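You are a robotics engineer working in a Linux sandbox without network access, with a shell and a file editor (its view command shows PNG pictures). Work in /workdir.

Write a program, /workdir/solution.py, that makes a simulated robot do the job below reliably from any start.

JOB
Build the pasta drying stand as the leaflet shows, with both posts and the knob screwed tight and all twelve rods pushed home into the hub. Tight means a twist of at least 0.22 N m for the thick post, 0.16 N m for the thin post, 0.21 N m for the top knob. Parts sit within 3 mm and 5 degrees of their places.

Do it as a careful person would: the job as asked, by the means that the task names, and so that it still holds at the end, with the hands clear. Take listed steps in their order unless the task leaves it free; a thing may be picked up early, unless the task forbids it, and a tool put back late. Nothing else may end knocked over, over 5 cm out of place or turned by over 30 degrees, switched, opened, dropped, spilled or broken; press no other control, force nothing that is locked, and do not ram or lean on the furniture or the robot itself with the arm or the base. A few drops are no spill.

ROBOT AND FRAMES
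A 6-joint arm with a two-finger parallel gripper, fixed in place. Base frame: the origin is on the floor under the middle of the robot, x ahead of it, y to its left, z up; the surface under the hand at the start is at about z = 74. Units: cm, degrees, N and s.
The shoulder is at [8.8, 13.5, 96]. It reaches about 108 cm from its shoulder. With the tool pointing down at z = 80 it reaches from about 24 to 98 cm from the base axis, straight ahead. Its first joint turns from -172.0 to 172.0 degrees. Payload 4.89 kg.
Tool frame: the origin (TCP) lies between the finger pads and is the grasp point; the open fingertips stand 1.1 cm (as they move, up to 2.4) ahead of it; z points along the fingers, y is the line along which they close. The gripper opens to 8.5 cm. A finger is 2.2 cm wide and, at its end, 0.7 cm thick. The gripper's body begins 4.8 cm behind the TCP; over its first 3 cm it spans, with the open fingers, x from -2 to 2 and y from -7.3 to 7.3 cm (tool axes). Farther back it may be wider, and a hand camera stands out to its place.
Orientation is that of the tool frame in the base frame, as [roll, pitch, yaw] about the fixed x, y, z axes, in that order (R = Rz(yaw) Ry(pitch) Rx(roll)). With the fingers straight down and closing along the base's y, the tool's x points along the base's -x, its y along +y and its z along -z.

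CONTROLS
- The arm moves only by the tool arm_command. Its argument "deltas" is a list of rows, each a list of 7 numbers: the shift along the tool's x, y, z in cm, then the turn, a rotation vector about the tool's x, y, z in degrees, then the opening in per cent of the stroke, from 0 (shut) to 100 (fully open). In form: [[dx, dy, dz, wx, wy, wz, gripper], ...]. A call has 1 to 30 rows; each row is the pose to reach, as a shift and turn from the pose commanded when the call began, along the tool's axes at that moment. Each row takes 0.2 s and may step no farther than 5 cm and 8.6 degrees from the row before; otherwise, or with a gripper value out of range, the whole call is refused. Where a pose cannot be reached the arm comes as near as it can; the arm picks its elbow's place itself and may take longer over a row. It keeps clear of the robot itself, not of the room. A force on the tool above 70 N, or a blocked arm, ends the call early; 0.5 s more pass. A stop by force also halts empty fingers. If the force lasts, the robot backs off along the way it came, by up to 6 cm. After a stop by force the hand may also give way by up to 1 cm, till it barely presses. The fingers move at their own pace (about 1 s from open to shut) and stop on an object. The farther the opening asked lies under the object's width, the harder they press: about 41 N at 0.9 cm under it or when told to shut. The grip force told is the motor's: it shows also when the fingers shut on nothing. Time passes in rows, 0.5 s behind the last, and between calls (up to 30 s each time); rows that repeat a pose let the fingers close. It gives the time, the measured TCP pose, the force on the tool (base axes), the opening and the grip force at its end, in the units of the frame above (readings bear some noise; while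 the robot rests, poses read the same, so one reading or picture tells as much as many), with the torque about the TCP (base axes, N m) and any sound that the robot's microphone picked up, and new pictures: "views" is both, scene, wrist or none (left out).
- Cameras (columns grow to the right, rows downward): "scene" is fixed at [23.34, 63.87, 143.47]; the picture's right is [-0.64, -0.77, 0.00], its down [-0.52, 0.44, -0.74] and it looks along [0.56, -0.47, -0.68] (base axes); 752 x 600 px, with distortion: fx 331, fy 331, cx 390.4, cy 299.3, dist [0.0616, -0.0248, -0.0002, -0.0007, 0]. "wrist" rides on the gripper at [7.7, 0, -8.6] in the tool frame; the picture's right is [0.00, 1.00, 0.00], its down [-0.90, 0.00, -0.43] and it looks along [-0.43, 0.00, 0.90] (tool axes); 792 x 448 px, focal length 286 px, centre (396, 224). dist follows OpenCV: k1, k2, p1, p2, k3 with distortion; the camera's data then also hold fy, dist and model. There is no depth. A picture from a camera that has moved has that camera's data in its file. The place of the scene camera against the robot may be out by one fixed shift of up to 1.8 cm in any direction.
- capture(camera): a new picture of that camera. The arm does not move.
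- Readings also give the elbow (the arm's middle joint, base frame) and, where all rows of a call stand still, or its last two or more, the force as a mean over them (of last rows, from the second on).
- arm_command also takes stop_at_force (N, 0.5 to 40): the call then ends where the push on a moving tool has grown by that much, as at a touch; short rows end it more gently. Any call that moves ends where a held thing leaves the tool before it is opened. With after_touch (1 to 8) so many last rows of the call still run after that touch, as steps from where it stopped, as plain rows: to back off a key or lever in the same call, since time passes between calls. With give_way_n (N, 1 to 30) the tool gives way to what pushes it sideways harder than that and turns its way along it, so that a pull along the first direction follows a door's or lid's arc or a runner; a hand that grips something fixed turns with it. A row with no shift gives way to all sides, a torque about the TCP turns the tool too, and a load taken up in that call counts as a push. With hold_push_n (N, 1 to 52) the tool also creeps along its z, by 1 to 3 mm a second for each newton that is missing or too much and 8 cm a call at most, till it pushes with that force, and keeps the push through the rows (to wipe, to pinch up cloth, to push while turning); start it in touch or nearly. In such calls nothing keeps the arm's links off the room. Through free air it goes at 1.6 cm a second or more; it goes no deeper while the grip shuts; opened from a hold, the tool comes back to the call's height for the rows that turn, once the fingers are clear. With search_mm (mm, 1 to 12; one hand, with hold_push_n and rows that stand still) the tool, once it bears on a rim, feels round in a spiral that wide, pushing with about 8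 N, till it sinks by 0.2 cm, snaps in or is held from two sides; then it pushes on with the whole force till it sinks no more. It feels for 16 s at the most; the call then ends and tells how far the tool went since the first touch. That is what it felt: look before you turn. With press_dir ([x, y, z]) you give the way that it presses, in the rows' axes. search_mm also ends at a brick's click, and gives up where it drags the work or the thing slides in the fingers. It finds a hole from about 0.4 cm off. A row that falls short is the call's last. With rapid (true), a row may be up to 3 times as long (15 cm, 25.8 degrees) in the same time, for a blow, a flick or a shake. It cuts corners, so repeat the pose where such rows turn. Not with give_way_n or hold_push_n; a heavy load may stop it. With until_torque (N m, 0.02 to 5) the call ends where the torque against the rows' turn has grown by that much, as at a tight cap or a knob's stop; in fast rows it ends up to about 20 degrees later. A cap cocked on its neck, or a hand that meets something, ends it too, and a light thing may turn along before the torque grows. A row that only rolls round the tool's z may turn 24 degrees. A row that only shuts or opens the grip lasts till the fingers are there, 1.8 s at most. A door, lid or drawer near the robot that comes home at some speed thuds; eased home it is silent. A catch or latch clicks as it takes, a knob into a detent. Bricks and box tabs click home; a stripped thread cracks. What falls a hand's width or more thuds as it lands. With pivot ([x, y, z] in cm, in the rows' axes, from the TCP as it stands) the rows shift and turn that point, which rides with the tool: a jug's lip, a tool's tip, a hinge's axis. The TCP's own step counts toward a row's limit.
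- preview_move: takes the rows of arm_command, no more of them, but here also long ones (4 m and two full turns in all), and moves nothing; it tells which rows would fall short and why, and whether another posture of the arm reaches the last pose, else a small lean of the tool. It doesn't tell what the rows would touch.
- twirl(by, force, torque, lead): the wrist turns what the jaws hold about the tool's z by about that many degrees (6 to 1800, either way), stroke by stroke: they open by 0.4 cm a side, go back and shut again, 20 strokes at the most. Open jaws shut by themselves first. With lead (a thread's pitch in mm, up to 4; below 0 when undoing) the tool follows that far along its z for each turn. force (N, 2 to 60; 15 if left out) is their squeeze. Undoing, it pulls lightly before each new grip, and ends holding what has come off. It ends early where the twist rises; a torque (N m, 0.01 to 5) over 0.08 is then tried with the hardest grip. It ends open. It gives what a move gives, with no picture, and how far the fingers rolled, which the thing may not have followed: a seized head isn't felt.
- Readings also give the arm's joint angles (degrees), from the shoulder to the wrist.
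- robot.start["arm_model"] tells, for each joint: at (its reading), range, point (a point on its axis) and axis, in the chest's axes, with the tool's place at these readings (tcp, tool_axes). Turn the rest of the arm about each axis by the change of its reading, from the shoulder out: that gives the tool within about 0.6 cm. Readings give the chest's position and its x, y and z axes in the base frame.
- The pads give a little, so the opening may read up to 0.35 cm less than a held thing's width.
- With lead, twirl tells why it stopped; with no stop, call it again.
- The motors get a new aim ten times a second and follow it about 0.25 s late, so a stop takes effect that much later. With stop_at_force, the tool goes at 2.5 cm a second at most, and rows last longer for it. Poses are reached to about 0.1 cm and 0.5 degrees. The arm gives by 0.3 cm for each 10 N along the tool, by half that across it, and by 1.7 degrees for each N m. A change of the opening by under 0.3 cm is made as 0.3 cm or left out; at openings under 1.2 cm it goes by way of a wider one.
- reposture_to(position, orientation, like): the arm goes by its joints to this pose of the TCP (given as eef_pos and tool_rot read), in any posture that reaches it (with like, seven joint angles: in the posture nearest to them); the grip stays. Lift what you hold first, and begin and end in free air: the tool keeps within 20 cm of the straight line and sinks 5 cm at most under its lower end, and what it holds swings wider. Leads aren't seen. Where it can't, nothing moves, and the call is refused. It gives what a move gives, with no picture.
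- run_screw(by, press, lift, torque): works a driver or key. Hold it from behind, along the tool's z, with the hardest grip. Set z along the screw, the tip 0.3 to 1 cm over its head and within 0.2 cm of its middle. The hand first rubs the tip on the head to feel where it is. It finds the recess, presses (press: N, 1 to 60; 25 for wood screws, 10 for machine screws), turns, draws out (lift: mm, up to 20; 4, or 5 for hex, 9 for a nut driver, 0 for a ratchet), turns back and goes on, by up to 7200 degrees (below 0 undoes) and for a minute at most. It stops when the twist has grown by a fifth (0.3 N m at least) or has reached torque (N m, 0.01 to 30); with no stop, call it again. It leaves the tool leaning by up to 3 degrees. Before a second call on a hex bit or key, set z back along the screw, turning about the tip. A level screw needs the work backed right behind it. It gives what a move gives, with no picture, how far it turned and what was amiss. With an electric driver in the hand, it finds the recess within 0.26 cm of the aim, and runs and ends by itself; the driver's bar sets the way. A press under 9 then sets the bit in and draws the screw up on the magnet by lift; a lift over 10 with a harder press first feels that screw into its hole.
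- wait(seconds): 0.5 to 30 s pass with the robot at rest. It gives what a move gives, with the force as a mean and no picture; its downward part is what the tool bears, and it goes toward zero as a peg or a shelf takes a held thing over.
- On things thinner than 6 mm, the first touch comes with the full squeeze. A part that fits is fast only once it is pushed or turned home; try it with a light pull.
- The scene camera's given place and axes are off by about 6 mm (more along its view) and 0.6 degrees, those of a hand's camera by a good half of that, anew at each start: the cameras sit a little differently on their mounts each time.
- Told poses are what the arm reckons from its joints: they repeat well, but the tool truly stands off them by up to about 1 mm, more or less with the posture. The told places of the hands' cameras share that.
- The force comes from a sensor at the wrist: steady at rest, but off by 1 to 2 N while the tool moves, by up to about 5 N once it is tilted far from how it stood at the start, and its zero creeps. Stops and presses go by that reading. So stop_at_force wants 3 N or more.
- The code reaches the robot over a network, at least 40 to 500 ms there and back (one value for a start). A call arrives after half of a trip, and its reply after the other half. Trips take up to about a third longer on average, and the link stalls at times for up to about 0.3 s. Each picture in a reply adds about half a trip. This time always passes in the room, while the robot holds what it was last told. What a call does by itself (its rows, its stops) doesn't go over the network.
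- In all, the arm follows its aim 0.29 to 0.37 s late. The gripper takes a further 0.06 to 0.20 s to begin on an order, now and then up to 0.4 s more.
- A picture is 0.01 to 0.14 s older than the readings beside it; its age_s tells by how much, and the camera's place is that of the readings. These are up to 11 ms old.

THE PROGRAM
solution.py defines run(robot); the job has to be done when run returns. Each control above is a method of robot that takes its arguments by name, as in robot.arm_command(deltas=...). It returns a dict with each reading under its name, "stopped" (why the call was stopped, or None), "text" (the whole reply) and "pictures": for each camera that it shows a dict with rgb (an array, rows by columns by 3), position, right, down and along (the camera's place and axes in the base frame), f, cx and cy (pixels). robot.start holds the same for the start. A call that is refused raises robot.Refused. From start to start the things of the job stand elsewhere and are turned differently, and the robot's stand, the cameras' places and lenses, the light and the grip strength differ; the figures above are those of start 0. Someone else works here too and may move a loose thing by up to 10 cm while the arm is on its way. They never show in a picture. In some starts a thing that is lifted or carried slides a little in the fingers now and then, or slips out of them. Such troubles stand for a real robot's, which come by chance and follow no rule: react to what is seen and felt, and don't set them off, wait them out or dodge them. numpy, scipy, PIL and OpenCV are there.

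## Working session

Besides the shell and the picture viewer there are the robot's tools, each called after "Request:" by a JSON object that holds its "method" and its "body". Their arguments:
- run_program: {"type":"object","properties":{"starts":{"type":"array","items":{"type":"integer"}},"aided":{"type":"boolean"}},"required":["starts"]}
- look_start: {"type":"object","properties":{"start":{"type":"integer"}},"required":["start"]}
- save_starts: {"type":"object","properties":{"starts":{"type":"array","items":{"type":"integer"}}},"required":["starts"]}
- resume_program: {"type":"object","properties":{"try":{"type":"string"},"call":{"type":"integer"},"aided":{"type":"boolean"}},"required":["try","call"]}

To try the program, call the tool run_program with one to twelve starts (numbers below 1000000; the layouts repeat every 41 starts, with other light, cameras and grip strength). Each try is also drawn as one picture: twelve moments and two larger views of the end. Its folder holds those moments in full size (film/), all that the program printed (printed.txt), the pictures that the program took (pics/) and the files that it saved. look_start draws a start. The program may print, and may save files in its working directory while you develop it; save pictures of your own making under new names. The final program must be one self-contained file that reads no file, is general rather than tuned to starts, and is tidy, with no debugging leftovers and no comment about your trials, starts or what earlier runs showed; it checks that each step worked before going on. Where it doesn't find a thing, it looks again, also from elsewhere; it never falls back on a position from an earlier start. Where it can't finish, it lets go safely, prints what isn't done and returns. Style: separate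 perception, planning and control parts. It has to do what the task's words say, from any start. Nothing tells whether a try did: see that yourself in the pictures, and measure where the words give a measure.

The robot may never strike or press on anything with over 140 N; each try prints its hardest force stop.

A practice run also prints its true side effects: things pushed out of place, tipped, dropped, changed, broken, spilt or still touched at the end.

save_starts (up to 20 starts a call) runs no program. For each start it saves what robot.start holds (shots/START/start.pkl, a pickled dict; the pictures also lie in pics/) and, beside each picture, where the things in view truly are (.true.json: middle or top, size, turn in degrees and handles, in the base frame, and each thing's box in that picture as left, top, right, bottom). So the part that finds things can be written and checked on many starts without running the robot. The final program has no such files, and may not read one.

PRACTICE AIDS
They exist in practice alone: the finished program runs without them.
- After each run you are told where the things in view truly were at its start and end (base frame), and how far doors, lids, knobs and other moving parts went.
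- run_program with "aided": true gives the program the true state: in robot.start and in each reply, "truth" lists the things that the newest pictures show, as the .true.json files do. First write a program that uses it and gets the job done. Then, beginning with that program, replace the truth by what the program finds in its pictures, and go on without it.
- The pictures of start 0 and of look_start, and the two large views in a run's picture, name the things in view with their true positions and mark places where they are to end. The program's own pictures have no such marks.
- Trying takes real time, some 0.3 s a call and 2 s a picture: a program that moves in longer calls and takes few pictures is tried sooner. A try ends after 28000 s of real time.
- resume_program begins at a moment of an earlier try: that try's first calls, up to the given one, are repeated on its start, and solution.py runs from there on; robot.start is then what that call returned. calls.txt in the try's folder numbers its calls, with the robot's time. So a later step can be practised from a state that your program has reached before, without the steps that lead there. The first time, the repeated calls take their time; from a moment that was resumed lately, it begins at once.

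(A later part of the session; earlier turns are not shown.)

View /workdir/runs/048_start40/film.png

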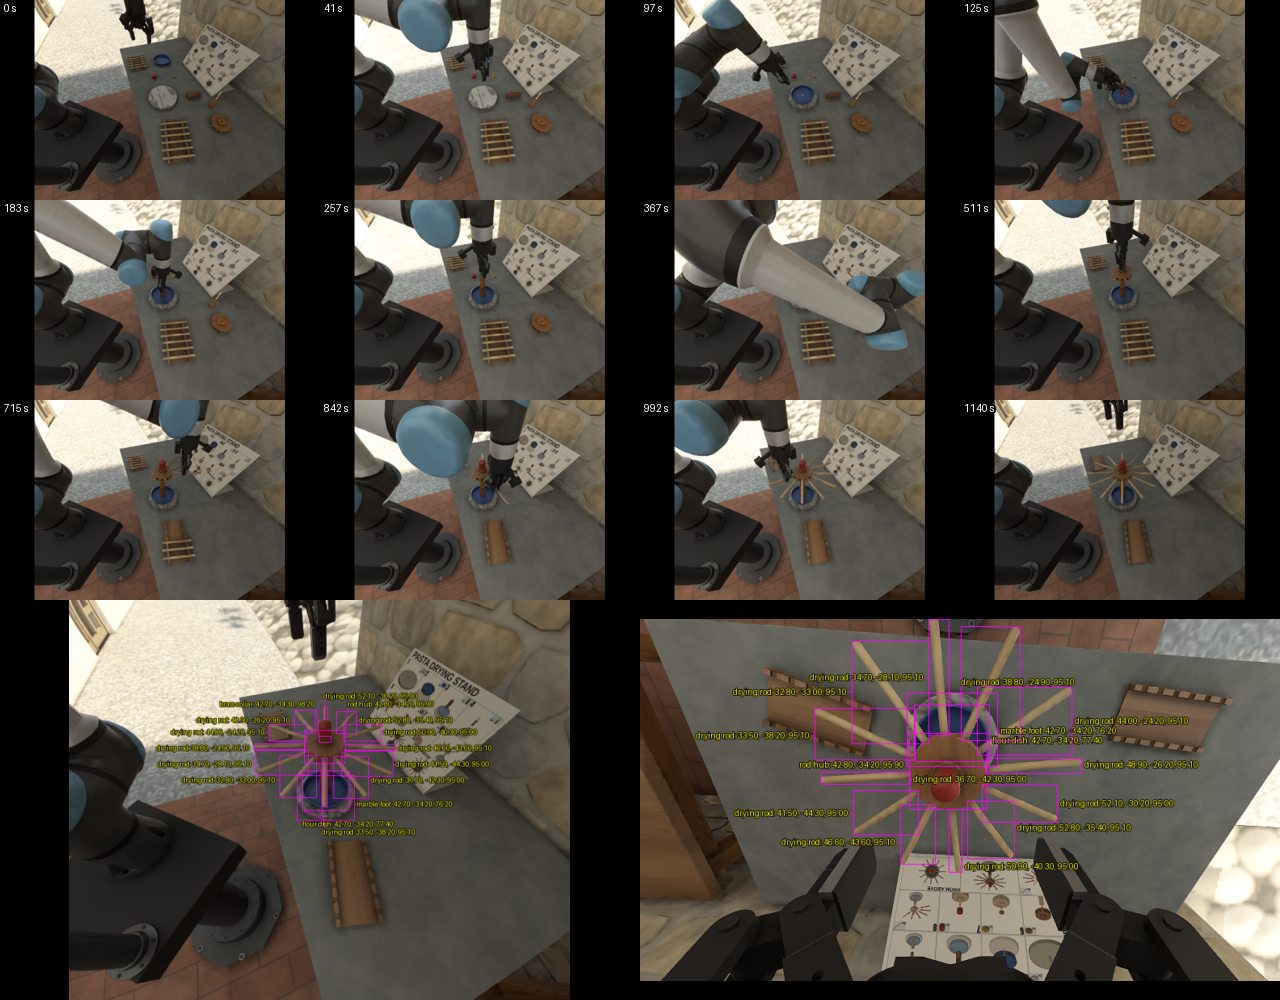

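View /workdir/runs/048_start131/film.png

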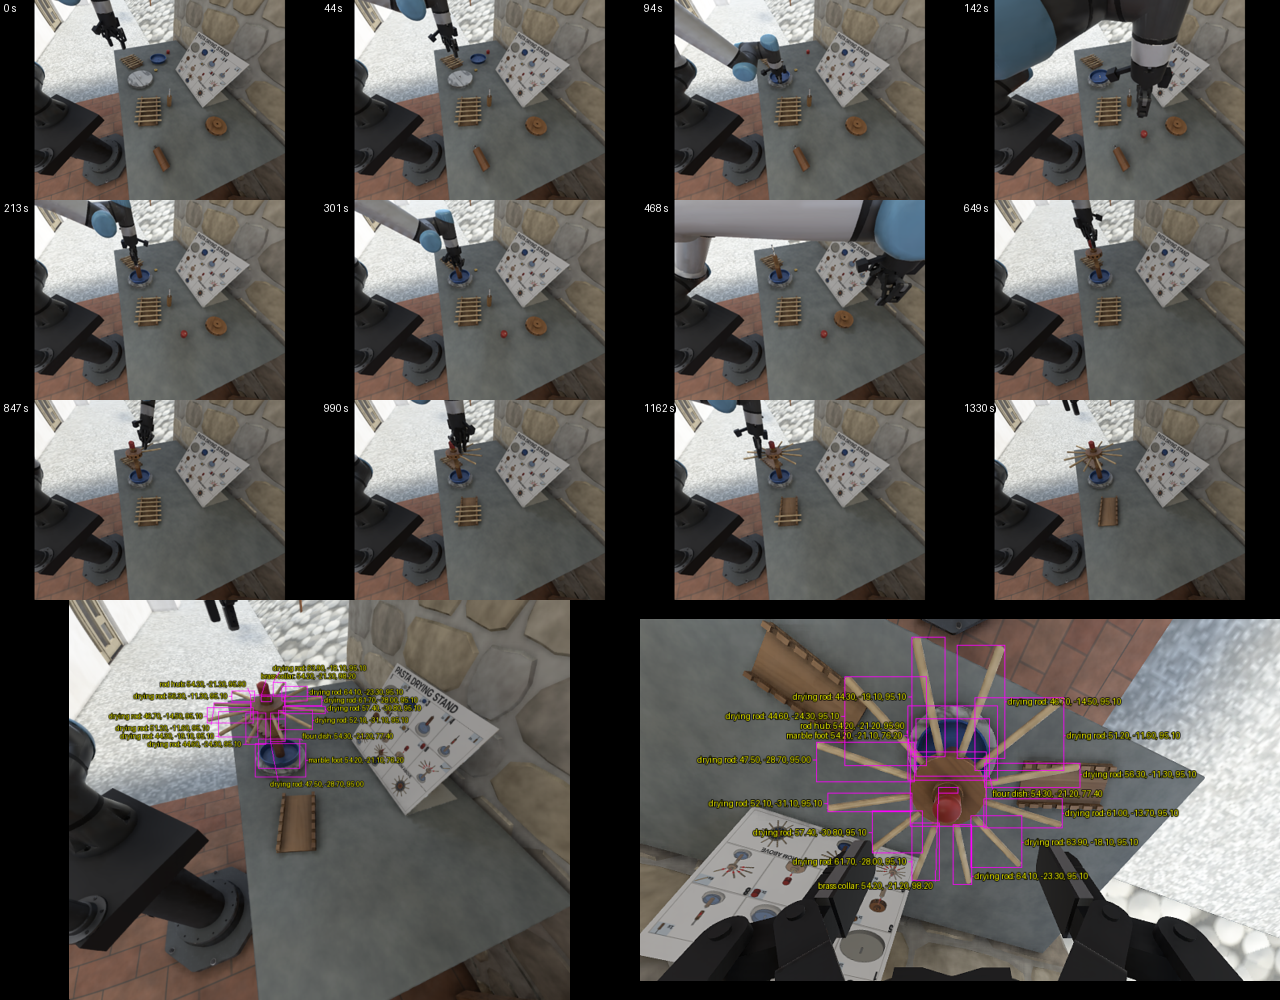

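View /workdir/runs/048_start135/film.png

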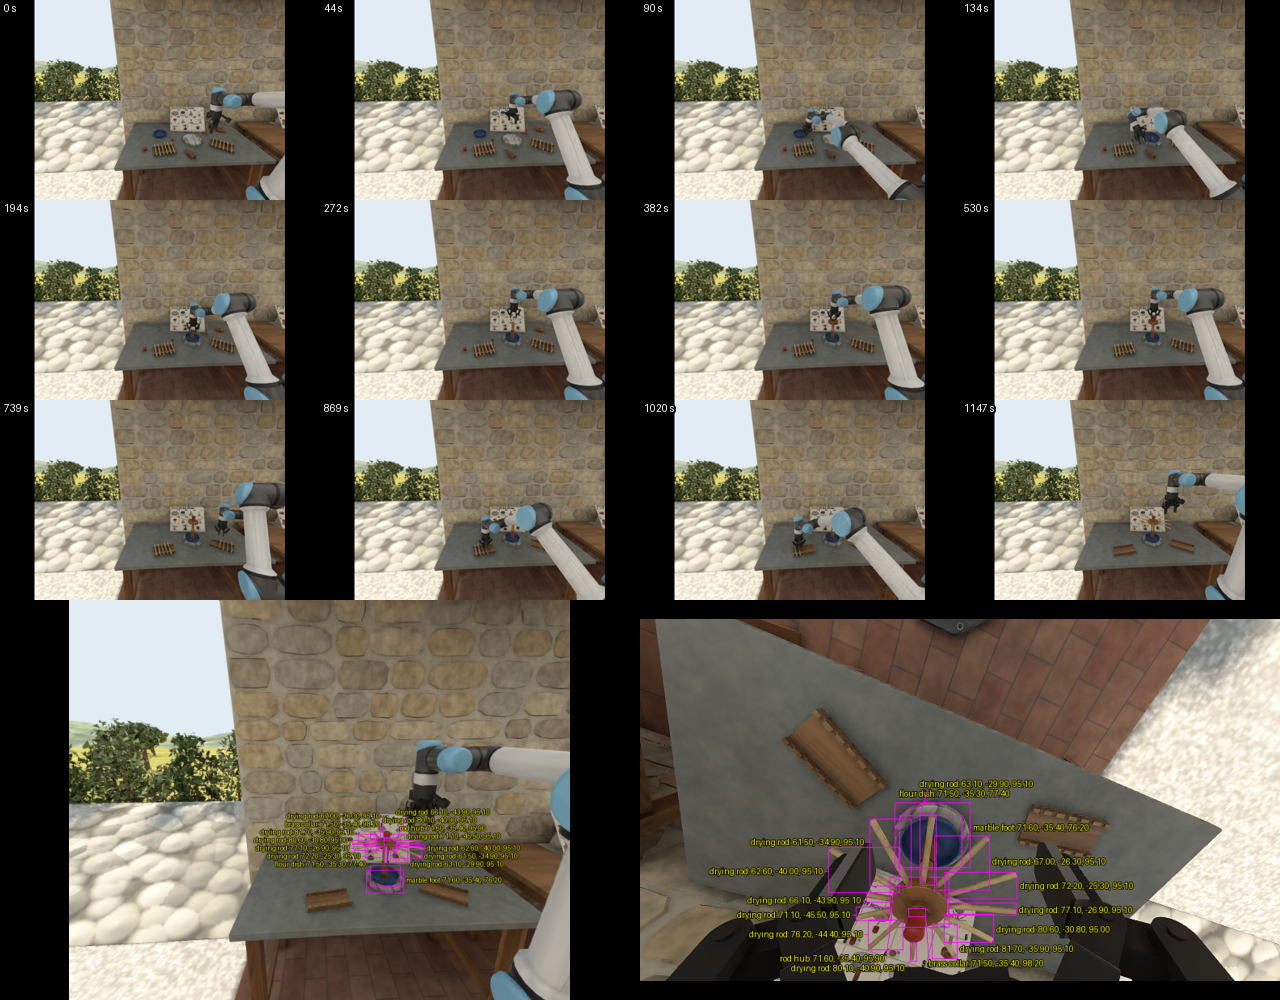

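```bash
cd /workdir && for s in 131 133 135 40; do echo "== $s"; cat runs/048_start$s/printed.txt; done; for d in runs/048_*; do cmp $d/solution.py solution.py; done
```

```text
== 131
Trying again: a move was stopped: stopped in row 30: the held thing left the tool; the commanded pose is now the measured one.
The thick post is tight at 0.44 N m.
The thin post is tight at 0.23 N m.
Trying again: the rod hub is not between the fingers.
The top knob is tight at 0.33 N m.
== 133
Trying again: a move was stopped: stopped in row 4: the held thing left the tool; the commanded pose is now the measured one.
The thick post is tight at 0.32 N m.
The thin post is tight at 0.26 N m.
The top knob is tight at 0.27 N m.
== 135
Trying again: a move was stopped: stopped in row 3: the held thing left the tool; the commanded pose is now the measured one.
The thick post is tight at 0.38 N m.
The thin post is tight at 0.24 N m.
The top knob is tight at 0.39 N m.
Trying again: a move was stopped: stopped in row 6: the held thing left the tool; the commanded pose is now the measured one.
== 40
The thick post is tight at 0.45 N m.
The thin post is tight at 0.30 N m.
The top knob is tight at 0.36 N m.
```

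Request:
{"method": "run_program", "body": {"starts": [207,210,216,218,219,221,222,223,224,225,226,227]}}

```text
start 207: the program ran to its end; ended at 1040 s after 500 calls; force stops 0; side effects: none; picture: runs/049_start207/film.png
truly, at the start (base frame, cm): marble foot middle [62.5, -16.2, 76.2], turned -57.0 degrees; flour dish middle [102.1, -8.3, 75.2], turned -69.0 degrees; rod hub middle [44.2, -63.4, 75.8], turned -81.0 degrees; brass collar middle [56.9, -45.8, 74.5], turned 18.0 degrees; drying rod middle [81.6, 15.5, 76.1], turned -20.0 degrees; drying rod middle [80.5, 12.5, 76.1], turned -20.0 degrees; drying rod middle [79.4, 9.5, 76.1], turned -20.0 degrees; drying rod middle [78.3, 6.5, 76.1], turned -20.0 degrees; drying rod middle [77.2, 3.5, 76.1], turned -20.0 degrees; drying rod middle [76.1, 0.5, 76.1], turned -20.0 degrees; drying rod middle [35.6, -42.2, 76.1], turned -74.0 degrees; drying rod middle [32.5, -43.1, 76.1], turned -74.0 degrees; drying rod middle [29.5, -43.9, 76.1], turned -74.0 degrees; drying rod middle [26.4, -44.8, 76.1], turned -74.0 degrees; drying rod middle [23.3, -45.7, 76.1], turned -74.0 degrees; drying rod middle [20.3, -46.6, 76.1], turned -74.0 degrees
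truly, at the end (base frame, cm): marble foot middle [62.4, -16.2, 76.2], turned -60.0 degrees; flour dish middle [62.4, -16.3, 77.4], turned -99.0 degrees; rod hub middle [62.5, -16.3, 95.9], turned -54.0 degrees; brass collar middle [62.4, -16.3, 98.2], turned 36.0 degrees; drying rod middle [70.7, -10.4, 95.1], turned -144.0 degrees; drying rod middle [58.3, -25.5, 95.1], turned 66.0 degrees; drying rod middle [72.5, -15.3, 95.1], turned -174.0 degrees; drying rod middle [71.7, -20.4, 95.0], turned -24.0 degrees; drying rod middle [63.5, -26.3, 95.1], turned 96.0 degrees; drying rod middle [68.4, -24.5, 95.1], turned 126.0 degrees; drying rod middle [66.7, -7.1, 95.1], turned -115.0 degrees; drying rod middle [61.5, -6.2, 95.1], turned -85.0 degrees; drying rod middle [56.5, -8.1, 95.1], turned -54.0 degrees; drying rod middle [53.2, -12.1, 95.1], turned -24.0 degrees; drying rod middle [52.4, -17.3, 95.1], turned 6.0 degrees; drying rod middle [54.2, -22.1, 95.1], turned 35.0 degrees
Trying again: the flour dish is not between the fingers.
The thick post is tight at 0.36 N m.
The thin post is tight at 0.26 N m.
The top knob is tight at 0.40 N m.

start 210: the program ran to its end; ended at 1141 s after 495 calls; force stops 0; side effects: none; picture: runs/049_start210/film.png
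truly, at the start (base frame, cm): marble foot middle [54.6, -35.4, 76.2], turned 77.0 degrees; flour dish middle [95.1, -23.3, 75.2], turned -143.0 degrees; rod hub middle [38.7, -73.7, 75.8], turned 86.0 degrees; brass collar middle [71.7, -20.9, 74.5], turned 81.0 degrees; drying rod middle [70.6, 1.4, 76.1], turned -29.0 degrees; drying rod middle [69.0, -1.5, 76.1], turned -29.0 degrees; drying rod middle [67.5, -4.3, 76.1], turned -29.0 degrees; drying rod middle [66.0, -7.1, 76.1], turned -29.0 degrees; drying rod middle [64.4, -9.9, 76.1], turned -29.0 degrees; drying rod middle [62.9, -12.7, 76.1], turned -29.0 degrees; drying rod middle [31.9, -39.0, 76.1], turned -27.0 degrees; drying rod middle [30.4, -41.8, 76.1], turned -27.0 degrees; drying rod middle [28.9, -44.6, 76.1], turned -27.0 degrees; drying rod middle [27.5, -47.5, 76.1], turned -27.0 degrees; drying rod middle [26.0, -50.3, 76.1], turned -27.0 degrees; drying rod middle [24.6, -53.2, 76.1], turned -27.0 degrees
truly, at the end (base frame, cm): marble foot middle [54.5, -35.3, 76.2], turned 78.0 degrees; flour dish middle [54.5, -35.3, 77.4], turned -171.0 degrees; rod hub middle [54.5, -35.4, 95.9], turned 106.0 degrees; brass collar middle [54.6, -35.3, 98.2], turned 95.0 degrees; drying rod middle [44.7, -32.9, 95.1], turned -14.0 degrees; drying rod middle [44.8, -38.1, 95.1], turned 15.0 degrees; drying rod middle [51.9, -25.6, 95.1], turned -75.0 degrees; drying rod middle [47.6, -42.7, 95.1], turned 46.0 degrees; drying rod middle [52.1, -45.2, 95.0], turned 76.0 degrees; drying rod middle [57.2, -45.1, 95.1], turned 105.0 degrees; drying rod middle [61.8, -42.4, 95.1], turned -44.0 degrees; drying rod middle [64.5, -37.9, 95.0], turned -14.0 degrees; drying rod middle [64.3, -32.6,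 95.1], turned 16.0 degrees; drying rod middle [61.6, -28.1, 95.1], turned -135.0 degrees; drying rod middle [57.0, -25.5, 95.0], turned -104.0 degrees; drying rod middle [47.2, -28.4, 95.1], turned -44.0 degrees
The thick post is tight at 0.51 N m.
The thin post is tight at 0.29 N m.
The top knob is tight at 0.31 N m.

start 216: the program ran to its end; ended at 1239 s after 497 calls; force stops 0; side effects: none; picture: runs/049_start216/film.png
truly, at the start (base frame, cm): marble foot middle [53.6, -43.2, 76.2], turned -115.0 degrees; flour dish middle [100.4, -34.7, 75.2], turned 68.0 degrees; rod hub middle [34.1, -78.0, 75.8], turned -90.0 degrees; brass collar middle [67.0, -24.3, 74.5], turned -57.0 degrees; drying rod middle [86.6, -3.8, 76.1], turned -27.0 degrees; drying rod middle [85.1, -6.7, 76.1], turned -27.0 degrees; drying rod middle [83.7, -9.5, 76.1], turned -27.0 degrees; drying rod middle [82.2, -12.4, 76.1], turned -27.0 degrees; drying rod middle [80.8, -15.3, 76.1], turned -27.0 degrees; drying rod middle [79.3, -18.1, 76.1], turned -27.0 degrees; drying rod middle [33.6, -49.8, 76.1], turned -56.0 degrees; drying rod middle [31.0, -51.6, 76.1], turned -56.0 degrees; drying rod middle [28.3, -53.4, 76.1], turned -56.0 degrees; drying rod middle [25.7, -55.2, 76.1], turned -56.0 degrees; drying rod middle [23.0, -57.0, 76.1], turned -56.0 degrees; drying rod middle [20.4, -58.8, 76.1], turned -56.0 degrees
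truly, at the end (base frame, cm): marble foot middle [53.6, -43.2, 76.2], turned -115.0 degrees; flour dish middle [53.6, -43.1, 77.4], turned 45.0 degrees; rod hub middle [53.6, -43.3, 95.9], turned -73.0 degrees; brass collar middle [53.5, -43.2, 98.2], turned -71.0 degrees; drying rod middle [60.5, -35.9, 95.1], turned -133.0 degrees; drying rod middle [55.8, -33.4, 95.1], turned -103.0 degrees; drying rod middle [50.6, -33.6, 95.1], turned -73.0 degrees; drying rod middle [46.2, -36.3, 95.1], turned -43.0 degrees; drying rod middle [43.7, -41.0, 95.1], turned -13.0 degrees; drying rod middle [46.7, -50.6, 95.1], turned 47.0 degrees; drying rod middle [61.0, -50.2, 95.1], turned 137.0 degrees; drying rod middle [63.4, -45.6, 95.1], turned 167.0 degrees; drying rod middle [56.5, -53.0, 95.1], turned 107.0 degrees; drying rod middle [51.2, -53.1, 95.1], turned 77.0 degrees; drying rod middle [63.3, -40.3, 95.1], turned -162.0 degrees; drying rod middle [43.9, -46.2, 95.1], turned 17.0 degrees
The thick post is tight at 0.34 N m.
The thin post is tight at 0.31 N m.
The top knob is tight at 0.35 N m.

start 218: the program ran to its end; ended at 1126 s after 485 calls; force stops 0; side effects: none; picture: runs/049_start218/film.png
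truly, at the start (base frame, cm): marble foot middle [55.6, -23.2, 76.2], turned 151.0 degrees; flour dish middle [81.2, -38.9, 75.2], turned 43.0 degrees; rod hub middle [23.8, -74.6, 75.8], turned -35.0 degrees; brass collar middle [53.4, -43.9, 74.5], turned -156.0 degrees; drying rod middle [86.8, -4.3, 76.1], turned -69.0 degrees; drying rod middle [83.8, -5.4, 76.1], turned -69.0 degrees; drying rod middle [80.8, -6.6, 76.1], turned -69.0 degrees; drying rod middle [77.8, -7.7, 76.1], turned -69.0 degrees; drying rod middle [74.8, -8.8, 76.1], turned -69.0 degrees; drying rod middle [71.8, -10.0, 76.1], turned -69.0 degrees; drying rod middle [42.0, -48.6, 76.1], turned -38.0 degrees; drying rod middle [40.1, -51.1, 76.1], turned -38.0 degrees; drying rod middle [38.1, -53.6, 76.1], turned -38.0 degrees; drying rod middle [36.1, -56.1, 76.1], turned -38.0 degrees; drying rod middle [34.1, -58.6, 76.1], turned -38.0 degrees; drying rod middle [32.1, -61.1, 76.1], turned -38.0 degrees
truly, at the end (base frame, cm): marble foot middle [55.6, -23.3, 76.2], turned 151.0 degrees; flour dish middle [55.7, -23.3, 77.4], turned 45.0 degrees; rod hub middle [55.7, -23.3, 95.9], turned 8.0 degrees; brass collar middle [55.7, -23.3, 98.2], turned -146.0 degrees; drying rod middle [61.9, -31.2, 95.1], turned -52.0 degrees; drying rod middle [65.7, -21.8, 95.0], turned -172.0 degrees; drying rod middle [59.4, -13.9, 95.1], turned -112.0 degrees; drying rod middle [54.3, -13.2, 95.1], turned 98.0 degrees; drying rod middle [49.5, -15.2, 95.1], turned -52.0 degrees; drying rod middle [46.3, -19.5, 95.1], turned -22.0 degrees; drying rod middle [45.6, -24.7, 95.1], turned 8.0 degrees; drying rod middle [63.6, -17.0, 95.0], turned -142.0 degrees; drying rod middle [65.1, -27.0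, 95.0], turned 158.0 degrees; drying rod middle [57.0, -33.3, 95.1], turned 98.0 degrees; drying rod middle [47.7, -29.5, 95.1], turned 38.0 degrees; drying rod middle [51.9, -32.7, 95.1], turned 68.0 degrees
The thick post is tight at 0.39 N m.
The thin post is tight at 0.28 N m.
The top knob is tight at 0.30 N m.

start 219: the program ran to its end; ended at 1119 s after 480 calls; force stops 0; side effects: none; picture: runs/049_start219/film.png
truly, at the start (base frame, cm): marble foot middle [69.0, -24.5, 76.2], turned -36.0 degrees; flour dish middle [99.0, -15.0, 75.2], turned -147.0 degrees; rod hub middle [53.4, -65.9, 75.8], turned 155.0 degrees; brass collar middle [63.8, -5.9, 74.5], turned -61.0 degrees; drying rod middle [86.0, 17.5, 76.1], turned -54.0 degrees; drying rod middle [83.4, 15.7, 76.1], turned -54.0 degrees; drying rod middle [80.8, 13.8, 76.1], turned -54.0 degrees; drying rod middle [78.2, 11.9, 76.1], turned -54.0 degrees; drying rod middle [75.6, 10.0, 76.1], turned -54.0 degrees; drying rod middle [73.0, 8.1, 76.1], turned -54.0 degrees; drying rod middle [45.4, -21.8, 76.1], turned -52.0 degrees; drying rod middle [42.9, -23.8, 76.1], turned -52.0 degrees; drying rod middle [40.4, -25.8, 76.1], turned -52.0 degrees; drying rod middle [37.9, -27.7, 76.1], turned -52.0 degrees; drying rod middle [35.3, -29.7, 76.1], turned -52.0 degrees; drying rod middle [32.8, -31.7, 76.1], turned -52.0 degrees
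truly, at the end (base frame, cm): marble foot middle [69.0, -24.5, 76.2], turned -36.0 degrees; flour dish middle [69.1, -24.5, 77.4], turned -168.0 degrees; rod hub middle [69.0, -24.5, 95.9], turned -177.0 degrees; brass collar middle [69.0, -24.6, 98.2], turned -78.0 degrees; drying rod middle [73.6, -15.5, 95.1], turned -117.0 degrees; drying rod middle [68.4, -14.4, 95.1], turned -87.0 degrees; drying rod middle [63.5, -16.1, 95.1], turned -56.0 degrees; drying rod middle [60.0, -20.0, 95.1], turned -27.0 degrees; drying rod middle [60.6, -30.1, 95.1], turned 33.0 degrees; drying rod middle [64.5, -33.6, 95.1], turned 63.0 degrees; drying rod middle [78.1, -29.0, 95.1], turned 154.0 degrees; drying rod middle [74.6, -33.0, 95.1], turned 123.0 degrees; drying rod middle [69.7, -34.7, 95.0], turned 93.0 degrees; drying rod middle [79.1, -23.9, 95.0], turned -177.0 degrees; drying rod middle [77.5, -19.0, 95.0], turned -146.0 degrees; drying rod middle [58.9, -25.1, 95.1], turned 3.0 degrees
The thick post is tight at 0.32 N m.
The thin post is tight at 0.33 N m.
The top knob is tight at 0.33 N m.

start 221: the program ran to its end; ended at 1097 s after 494 calls; force stops 0; side effects: none; picture: runs/049_start221/film.png
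truly, at the start (base frame, cm): marble foot middle [68.3, -34.1, 76.2], turned 45.0 degrees; flour dish middle [101.3, -10.8, 75.2], turned -140.0 degrees; rod hub middle [48.6, -71.3, 75.8], turned -120.0 degrees; brass collar middle [71.9, -19.4, 74.5], turned 160.0 degrees; drying rod middle [87.7, 10.3, 76.1], turned -50.0 degrees; drying rod middle [85.3, 8.2, 76.1], turned -50.0 degrees; drying rod middle [82.8, 6.2, 76.1], turned -50.0 degrees; drying rod middle [80.4, 4.1, 76.1], turned -50.0 degrees; drying rod middle [78.0, 2.0, 76.1], turned -50.0 degrees; drying rod middle [75.5, 0.0, 76.1], turned -50.0 degrees; drying rod middle [43.9, -40.7, 76.1], turned -60.0 degrees; drying rod middle [41.1, -42.3, 76.1], turned -60.0 degrees; drying rod middle [38.4, -44.0, 76.1], turned -60.0 degrees; drying rod middle [35.6, -45.6, 76.1], turned -60.0 degrees; drying rod middle [32.9, -47.2, 76.1], turned -60.0 degrees; drying rod middle [30.1, -48.8, 76.1], turned -60.0 degrees
truly, at the end (base frame, cm): marble foot middle [68.2, -34.0, 76.2], turned 45.0 degrees; flour dish middle [68.3, -34.0, 77.4], turned -169.0 degrees; rod hub middle [68.3, -34.1, 95.9], turned -99.0 degrees; brass collar middle [68.3, -34.1, 98.2], turned 148.0 degrees; drying rod middle [69.8, -24.1, 95.1], turned -99.0 degrees; drying rod middle [64.6, -24.7, 95.0], turned -69.0 degrees; drying rod middle [60.4, -27.7, 95.1], turned -39.0 degrees; drying rod middle [58.9, -37.8, 95.1], turned 21.0 degrees; drying rod middle [61.9, -41.9, 95.1], turned 51.0 degrees; drying rod middle [77.7, -30.4, 95.0], turned -159.0 degrees; drying rod middle [76.2, -40.4, 95.0], turned -38.0 degrees; drying rod middle [78.3, -35.7, 95.1], turned 171.0 degrees; drying rod middle [71.9, -43.5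, 95.0], turned 111.0 degrees; drying rod middle [66.7, -44.1, 95.1], turned 81.0 degrees; drying rod middle [74.6, -26.2, 95.0], turned -129.0 degrees; drying rod middle [58.3, -32.5, 95.1], turned -9.0 degrees
The thick post is tight at 0.32 N m.
The thin post is tight at 0.23 N m.
Trying again: a move was stopped: stopped in row 4: the held thing left the tool; the commanded pose is now the measured one.
The top knob is tight at 0.30 N m.

start 222: the program ran to its end; ended at 1351 s after 534 calls; force stops 0; side effects: none; picture: runs/049_start222/film.png
truly, at the start (base frame, cm): marble foot middle [64.7, -20.6, 76.2], turned -152.0 degrees; flour dish middle [84.9, -6.7, 75.2], turned -141.0 degrees; rod hub middle [55.0, -53.3, 75.8], turned 135.0 degrees; brass collar middle [68.6, -0.1, 74.5], turned -39.0 degrees; drying rod middle [78.7, 23.7, 76.1], turned -38.0 degrees; drying rod middle [76.7, 21.2, 76.1], turned -38.0 degrees; drying rod middle [74.7, 18.7, 76.1], turned -38.0 degrees; drying rod middle [72.7, 16.2, 76.1], turned -38.0 degrees; drying rod middle [70.8, 13.7, 76.1], turned -38.0 degrees; drying rod middle [68.8, 11.2, 76.1], turned -38.0 degrees; drying rod middle [32.1, -25.1, 76.1], turned -19.0 degrees; drying rod middle [31.1, -28.1, 76.1], turned -19.0 degrees; drying rod middle [30.1, -31.1, 76.1], turned -19.0 degrees; drying rod middle [29.0, -34.2, 76.1], turned -19.0 degrees; drying rod middle [28.0, -37.2, 76.1], turned -19.0 degrees; drying rod middle [27.0, -40.2, 76.1], turned -19.0 degrees
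truly, at the end (base frame, cm): marble foot middle [71.5, -26.3, 76.2], turned -152.0 degrees; flour dish middle [71.6, -26.3, 77.4], turned -162.0 degrees; rod hub middle [71.5, -26.2, 95.9], turned 156.0 degrees; brass collar middle [71.6, -26.3, 98.2], turned -48.0 degrees; drying rod middle [70.4, -16.2, 95.0], turned -84.0 degrees; drying rod middle [65.6, -18.0, 95.1], turned -55.0 degrees; drying rod middle [61.4, -27.2, 95.1], turned 5.0 degrees; drying rod middle [67.3, -35.5, 95.1], turned 66.0 degrees; drying rod middle [72.5, -36.3, 95.1], turned 95.0 degrees; drying rod middle [77.4, -34.4, 95.0], turned 126.0 degrees; drying rod middle [80.7, -30.5, 95.1], turned 155.0 degrees; drying rod middle [81.5, -25.2, 95.1], turned 6.0 degrees; drying rod middle [79.7, -20.3, 95.1], turned 36.0 degrees; drying rod middle [75.7, -17.1, 95.1], turned -115.0 degrees; drying rod middle [63.3, -32.2, 95.1], turned 35.0 degrees; drying rod middle [62.3, -22.1, 95.1], turned -24.0 degrees
The thick post is tight at 0.43 N m.
The thin post is tight at 0.26 N m.
The top knob is tight at 0.30 N m.

start 223: the program ran to its end; ended at 1092 s after 492 calls; force stops 0; side effects: none; picture: runs/049_start223/film.png
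truly, at the start (base frame, cm): marble foot middle [65.9, -38.8, 76.2], turned -27.0 degrees; flour dish middle [91.0, -20.6, 75.2], turned -138.0 degrees; rod hub middle [53.3, -75.2, 75.8], turned 131.0 degrees; brass collar middle [72.2, -22.0, 74.5], turned -46.0 degrees; drying rod middle [80.3, 1.1, 76.1], turned -40.0 degrees; drying rod middle [78.2, -1.3, 76.1], turned -40.0 degrees; drying rod middle [76.1, -3.8, 76.1], turned -40.0 degrees; drying rod middle [74.1, -6.2, 76.1], turned -40.0 degrees; drying rod middle [72.0, -8.7, 76.1], turned -40.0 degrees; drying rod middle [70.0, -11.1, 76.1], turned -40.0 degrees; drying rod middle [40.4, -37.0, 76.1], turned -54.0 degrees; drying rod middle [37.9, -38.9, 76.1], turned -54.0 degrees; drying rod middle [35.3, -40.8, 76.1], turned -54.0 degrees; drying rod middle [32.7, -42.7, 76.1], turned -54.0 degrees; drying rod middle [30.1, -44.5, 76.1], turned -54.0 degrees; drying rod middle [27.5, -46.4, 76.1], turned -54.0 degrees
truly, at the end (base frame, cm): marble foot middle [65.9, -38.8, 76.2], turned -27.0 degrees; flour dish middle [65.9, -38.8, 77.4], turned -159.0 degrees; rod hub middle [65.9, -38.9, 95.9], turned 149.0 degrees; brass collar middle [65.8, -38.9, 98.2], turned -55.0 degrees; drying rod middle [71.1, -30.2, 95.1], turned -121.0 degrees; drying rod middle [66.0, -28.8, 95.1], turned -91.0 degrees; drying rod middle [57.2, -33.7, 95.1], turned -31.0 degrees; drying rod middle [57.1, -43.8, 95.1], turned 29.0 degrees; drying rod middle [60.7, -47.6, 95.0], turned 59.0 degrees; drying rod middle [65.7, -49.0, 95.1], turned 89.0 degrees; drying rod middle [74.6, -44.0, 95.1], turned 149.0 degrees; drying rod middle [70.9, -47.7, 95.1], turned 120.0 degrees; drying rod middle [76.0, -39.0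, 95.0], turned 179.0 degrees; drying rod middle [74.7, -33.9, 95.1], turned -151.0 degrees; drying rod middle [55.8, -38.7, 95.1], turned -1.0 degrees; drying rod middle [61.0, -30.0, 95.1], turned -61.0 degrees
The thick post is tight at 0.35 N m.
The thin post is tight at 0.26 N m.
Trying again: the rod hub is not between the fingers.
The top knob is tight at 0.29 N m.

start 224: the program ran to its end; ended at 1309 s after 534 calls; force stops 0; side effects: none; picture: runs/049_start224/film.png
truly, at the start (base frame, cm): marble foot middle [57.2, -25.8, 76.2], turned 47.0 degrees; flour dish middle [91.7, -18.6, 75.2], turned -124.0 degrees; rod hub middle [43.9, -70.0, 75.8], turned -113.0 degrees; brass collar middle [79.5, -43.9, 74.5], turned -91.0 degrees; drying rod middle [75.9, 4.6, 76.1], turned -27.0 degrees; drying rod middle [74.5, 1.8, 76.1], turned -27.0 degrees; drying rod middle [73.0, -1.1, 76.1], turned -27.0 degrees; drying rod middle [71.5, -3.9, 76.1], turned -27.0 degrees; drying rod middle [70.0, -6.8, 76.1], turned -27.0 degrees; drying rod middle [68.6, -9.6, 76.1], turned -27.0 degrees; drying rod middle [34.4, -41.9, 76.1], turned -32.0 degrees; drying rod middle [32.7, -44.6, 76.1], turned -32.0 degrees; drying rod middle [31.0, -47.3, 76.1], turned -32.0 degrees; drying rod middle [29.3, -50.1, 76.1], turned -32.0 degrees; drying rod middle [27.6, -52.8, 76.1], turned -32.0 degrees; drying rod middle [25.9, -55.5, 76.1], turned -32.0 degrees
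truly, at the end (base frame, cm): marble foot middle [57.2, -25.8, 76.2], turned 47.0 degrees; flour dish middle [57.2, -25.9, 77.4], turned -137.0 degrees; rod hub middle [57.2, -25.9, 95.9], turned -83.0 degrees; brass collar middle [57.2, -25.8, 98.2], turned -98.0 degrees; drying rod middle [51.1, -17.8, 95.1], turned -53.0 degrees; drying rod middle [61.1, -16.5, 95.1], turned -113.0 degrees; drying rod middle [53.2, -35.2, 95.1], turned 67.0 degrees; drying rod middle [58.3, -35.9, 95.1], turned 97.0 degrees; drying rod middle [66.5, -29.8, 95.1], turned 157.0 degrees; drying rod middle [63.2, -34.0, 95.1], turned 126.0 degrees; drying rod middle [67.2, -24.6, 95.0], turned -173.0 degrees; drying rod middle [65.2, -19.7, 95.1], turned -143.0 degrees; drying rod middle [56.0, -15.8, 95.0], turned -83.0 degrees; drying rod middle [47.9, -21.8, 95.1], turned -23.0 degrees; drying rod middle [47.1, -27.0, 95.1], turned 7.0 degrees; drying rod middle [49.0, -31.9, 95.1], turned 37.0 degrees
The thick post is tight at 0.39 N m.
Trying again: a move was stopped: stopped in row 3: the held thing left the tool; the commanded pose is now the measured one.
The thin post is tight at 0.30 N m.
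The top knob is tight at 0.31 N m.

start 225: the program ran to its end; ended at 1189 s after 562 calls; force stops 0; side effects: none; picture: runs/049_start225/film.png
truly, at the start (base frame, cm): marble foot middle [55.9, -32.4, 76.2], turned 133.0 degrees; flour dish middle [102.4, -0.8, 75.2], turned 78.0 degrees; rod hub middle [33.8, -70.9, 75.8], turned -76.0 degrees; brass collar middle [74.5, -28.2, 74.5], turned 46.0 degrees; drying rod middle [77.4, 6.7, 76.1], turned -35.0 degrees; drying rod middle [75.6, 4.1, 76.1], turned -35.0 degrees; drying rod middle [73.8, 1.5, 76.1], turned -35.0 degrees; drying rod middle [72.0, -1.2, 76.1], turned -35.0 degrees; drying rod middle [70.2, -3.8, 76.1], turned -35.0 degrees; drying rod middle [68.3, -6.4, 76.1], turned -35.0 degrees; drying rod middle [44.2, -41.7, 76.1], turned -36.0 degrees; drying rod middle [42.3, -44.2, 76.1], turned -36.0 degrees; drying rod middle [40.4, -46.8, 76.1], turned -36.0 degrees; drying rod middle [38.6, -49.4, 76.1], turned -36.0 degrees; drying rod middle [36.7, -52.0, 76.1], turned -36.0 degrees; drying rod middle [34.8, -54.6, 76.1], turned -36.0 degrees
truly, at the end (base frame, cm): marble foot middle [55.8, -32.5, 76.2], turned 133.0 degrees; flour dish middle [55.8, -32.5, 77.4], turned 36.0 degrees; rod hub middle [55.9, -32.5, 95.9], turned -41.0 degrees; brass collar middle [55.9, -32.4, 98.2], turned 49.0 degrees; drying rod middle [62.6, -24.9, 95.1], turned -131.0 degrees; drying rod middle [57.8, -22.5, 95.1], turned -101.0 degrees; drying rod middle [52.7, -22.9, 95.0], turned -71.0 degrees; drying rod middle [48.3, -25.8, 95.0], turned -41.0 degrees; drying rod middle [46.0, -30.4, 95.1], turned -12.0 degrees; drying rod middle [49.3, -40.1, 95.1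], turned 49.0 degrees; drying rod middle [65.9, -34.4, 95.0], turned 169.0 degrees; drying rod middle [63.7, -39.0, 95.1], turned 140.0 degrees; drying rod middle [59.2, -42.1, 95.0], turned 109.0 degrees; drying rod middle [65.5, -29.2, 95.1], turned -161.0 degrees; drying rod middle [54.0, -42.4, 95.1], turned 79.0 degrees; drying rod middle [46.3, -35.7, 95.1], turned 19.0 degrees
Trying again: the brass collar is not in the hand.
The thick post is tight at 0.40 N m.
The thin post is tight at 0.27 N m.
Trying again: a move was stopped: stopped in row 8: the held thing left the tool; the commanded pose is now the measured one.
The top knob is tight at 0.56 N m.
Trying again: a move was stopped: stopped in row 10: the held thing left the tool; the commanded pose is now the measured one.

start 226: the program ran to its end; ended at 1091 s after 500 calls; force stops 0; side effects: none; picture: runs/049_start226/film.png
truly, at the start (base frame, cm): marble foot middle [46.5, -15.4, 76.2], turned -110.0 degrees; flour dish middle [79.4, -16.2, 75.2], turned -147.0 degrees; rod hub middle [48.4, -61.5, 75.8], turned 80.0 degrees; brass collar middle [92.3, -10.5, 74.5], turned 56.0 degrees; drying rod middle [75.6, 12.5, 76.1], turned -32.0 degrees; drying rod middle [73.9, 9.8, 76.1], turned -32.0 degrees; drying rod middle [72.2, 7.1, 76.1], turned -32.0 degrees; drying rod middle [70.5, 4.4, 76.1], turned -32.0 degrees; drying rod middle [68.8, 1.6, 76.1], turned -32.0 degrees; drying rod middle [67.1, -1.1, 76.1], turned -32.0 degrees; drying rod middle [33.0, -32.3, 76.1], turned -31.0 degrees; drying rod middle [31.4, -35.1, 76.1], turned -31.0 degrees; drying rod middle [29.7, -37.8, 76.1], turned -31.0 degrees; drying rod middle [28.1, -40.6, 76.1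], turned -31.0 degrees; drying rod middle [26.4, -43.3, 76.1], turned -31.0 degrees; drying rod middle [24.8, -46.1, 76.1], turned -31.0 degrees
truly, at the end (base frame, cm): marble foot middle [46.5, -15.4, 76.2], turned -110.0 degrees; flour dish middle [46.5, -15.5, 77.4], turned -171.0 degrees; rod hub middle [46.5, -15.5, 95.9], turned 107.0 degrees; brass collar middle [46.4, -15.4, 98.2], turned 27.0 degrees; drying rod middle [56.2, -12.5, 95.1], turned -163.0 degrees; drying rod middle [53.8, -22.4, 95.1], turned 136.0 degrees; drying rod middle [49.5, -25.2, 95.1], turned 107.0 degrees; drying rod middle [44.1, -25.3, 95.1], turned 76.0 degrees; drying rod middle [36.8, -18.4, 95.1], turned 17.0 degrees; drying rod middle [36.7, -13.2, 95.1], turned -13.0 degrees; drying rod middle [39.1, -8.6, 95.1], turned -43.0 degrees; drying rod middle [43.6, -5.8, 95.1], turned -73.0 degrees; drying rod middle [48.8, -5.6, 95.1], turned -103.0 degrees; drying rod middle [39.6, -22.8, 95.1], turned 47.0 degrees; drying rod middle [29.9, -40.8, 76.2], turned -70.0 degrees; drying rod middle [56.4, -17.7, 95.1], turned -13.0 degrees
The thick post is tight at 0.41 N m.
The thin post is tight at 0.35 N m.
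The top knob is tight at 0.33 N m.
Trying again: a move was stopped: stopped in row 10: the held thing left the tool; the commanded pose is now the measured one.
Trying again: a move was stopped: stopped in row 10: the held thing left the tool; the commanded pose is now the measured one.
Not finished (no rod can be brought to the next hole). Left to do: 1 rods not home.

start 227: the program ran to its end; ended at 1135 s after 513 calls; force stops 0; side effects: none; picture: runs/049_start227/film.png
truly, at the start (base frame, cm): marble foot middle [72.7, -25.9, 76.2], turned 38.0 degrees; flour dish middle [99.6, -10.5, 75.2], turned -108.0 degrees; rod hub middle [47.6, -64.6, 75.8], turned 43.0 degrees; brass collar middle [88.5, -33.8, 74.5], turned -17.0 degrees; drying rod middle [86.5, 6.4, 76.1], turned -49.0 degrees; drying rod middle [84.1, 4.3, 76.1], turned -49.0 degrees; drying rod middle [81.7, 2.2, 76.1], turned -49.0 degrees; drying rod middle [79.2, 0.1, 76.1], turned -49.0 degrees; drying rod middle [76.8, -2.0, 76.1], turned -49.0 degrees; drying rod middle [74.4, -4.1, 76.1], turned -49.0 degrees; drying rod middle [43.6, -37.1, 76.1], turned -35.0 degrees; drying rod middle [41.7, -39.7, 76.1], turned -35.0 degrees; drying rod middle [39.9, -42.3, 76.1], turned -35.0 degrees; drying rod middle [38.0, -44.9, 76.1], turned -35.0 degrees; drying rod middle [36.2, -47.5, 76.1], turned -35.0 degrees; drying rod middle [34.3, -50.1, 76.1], turned -35.0 degrees
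truly, at the end (base frame, cm): marble foot middle [72.7, -25.9, 76.2], turned 38.0 degrees; flour dish middle [72.7, -26.0, 77.4], turned -129.0 degrees; rod hub middle [72.8, -25.9, 95.9], turned 61.0 degrees; brass collar middle [72.7, -25.9, 98.2], turned -54.0 degrees; drying rod middle [72.7, -15.8, 95.1], turned -90.0 degrees; drying rod middle [67.8, -34.7, 95.1], turned 60.0 degrees; drying rod middle [82.9, -25.9, 95.1], turned -180.0 degrees; drying rod middle [72.8, -36.0, 95.1], turned 90.0 degrees; drying rod middle [81.6, -30.9, 95.1], turned -29.0 degrees; drying rod middle [78.0, -34.6, 95.1], turned 121.0 degrees; drying rod middle [81.5, -20.8, 95.1], turned -150.0 degrees; drying rod middle [77.7, -17.1, 95.1], turned -119.0 degrees; drying rod middle [67.6, -17.2, 95.1], turned -60.0 degrees; drying rod middle [63.9, -21.0, 95.1], turned -29.0 degrees; drying rod middle [62.7, -26.0, 95.1], turned 0.0 degrees; drying rod middle [64.1, -31.1, 95.1], turned 31.0 degrees
Trying again: a move was stopped: stopped in row 8: the held thing left the tool; the commanded pose is now the measured one.
The thick post is tight at 0.45 N m.
The thin post is tight at 0.23 N m.
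The top knob is tight at 0.31 N m.
```

View /workdir/runs/049_start226/film.png

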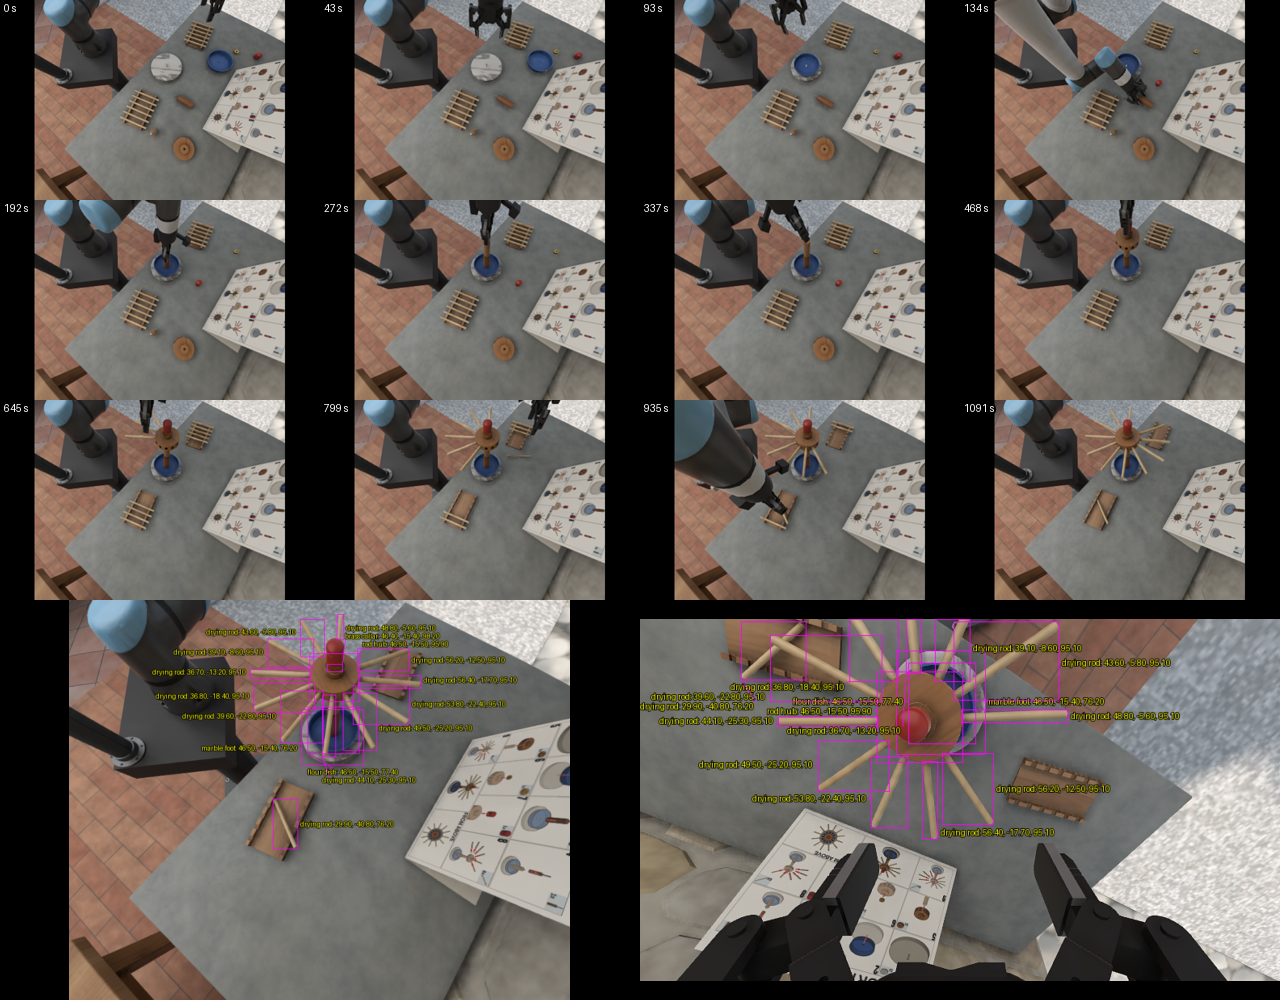

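```bash
cd /workdir && ls runs/049_start226 runs/049_start226/pics | tail -30; tail -60 runs/049_start226/calls.txt | cut -c1-220
```

```text
493_wrist.json
493_wrist.png
495_wrist.json
495_wrist.png
498_wrist.json
498_wrist.png
500_wrist.json
500_wrist.png
503_wrist.json
503_wrist.png
505_wrist.json
505_wrist.png
508_wrist.json
508_wrist.png
519_wrist.json
519_wrist.png
522_wrist.json
522_wrist.png
524_wrist.json
524_wrist.png
527_wrist.json
527_wrist.png
536_wrist.json
536_wrist.png
540_wrist.json
540_wrist.png
542_wrist.json
542_wrist.png
545_wrist.json
545_wrist.png
441 925.9 s capture
442 929.2 s arm_command
443 929.2 s capture
444 934.7 s arm_command
445 934.8 s capture
446 942.5 s arm_command
447 942.5 s capture
448 943.8 s arm_command
449 947.9 s arm_command
450 948.0 s capture
451 949.9 s arm_command
452 949.9 s capture
453 951.4 s arm_command
454 958.0 s arm_command
455 958.1 s capture
456 959.4 s arm_command
457 965.9 s arm_command
458 971.9 s arm_command
459 973.2 s arm_command
460 974.5 s arm_command
461 976.4 s arm_command
462 977.7 s arm_command
463 985.5 s arm_command
464 990.8 s arm_command
465 990.9 s capture
466 992.2 s arm_command
467 996.5 s arm_command
468 996.6 s capture
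469 998.3 s arm_command
470 998.4 s capture
471 999.8 s arm_command
472 1006.1 s arm_command
473 1006.1 s capture
474 1007.4 s arm_command
475 1013.8 s arm_command
476 1019.9 s arm_command
477 1021.2 s arm_command
478 1022.5 s arm_command
479 1024.0 s arm_command
480 1025.5 s arm_command
481 1032.3 s arm_command
482 1032.3 s capture
483 1033.6 s arm_command
484 1037.5 s arm_command
485 1037.6 s capture
486 1039.5 s arm_command
487 1039.6 s capture
488 1041.0 s arm_command
489 1045.8 s arm_command
490 1045.9 s capture
491 1047.2 s arm_command
492 1053.7 s arm_command
493 1059.6 s arm_command
494 1060.9 s arm_command
495 1062.2 s arm_command
496 1064.2 s arm_command
497 1065.6 s arm_command
498 1084.2 s arm_command
499 1089.2 s arm_command
500 1091.3 s arm_command
```

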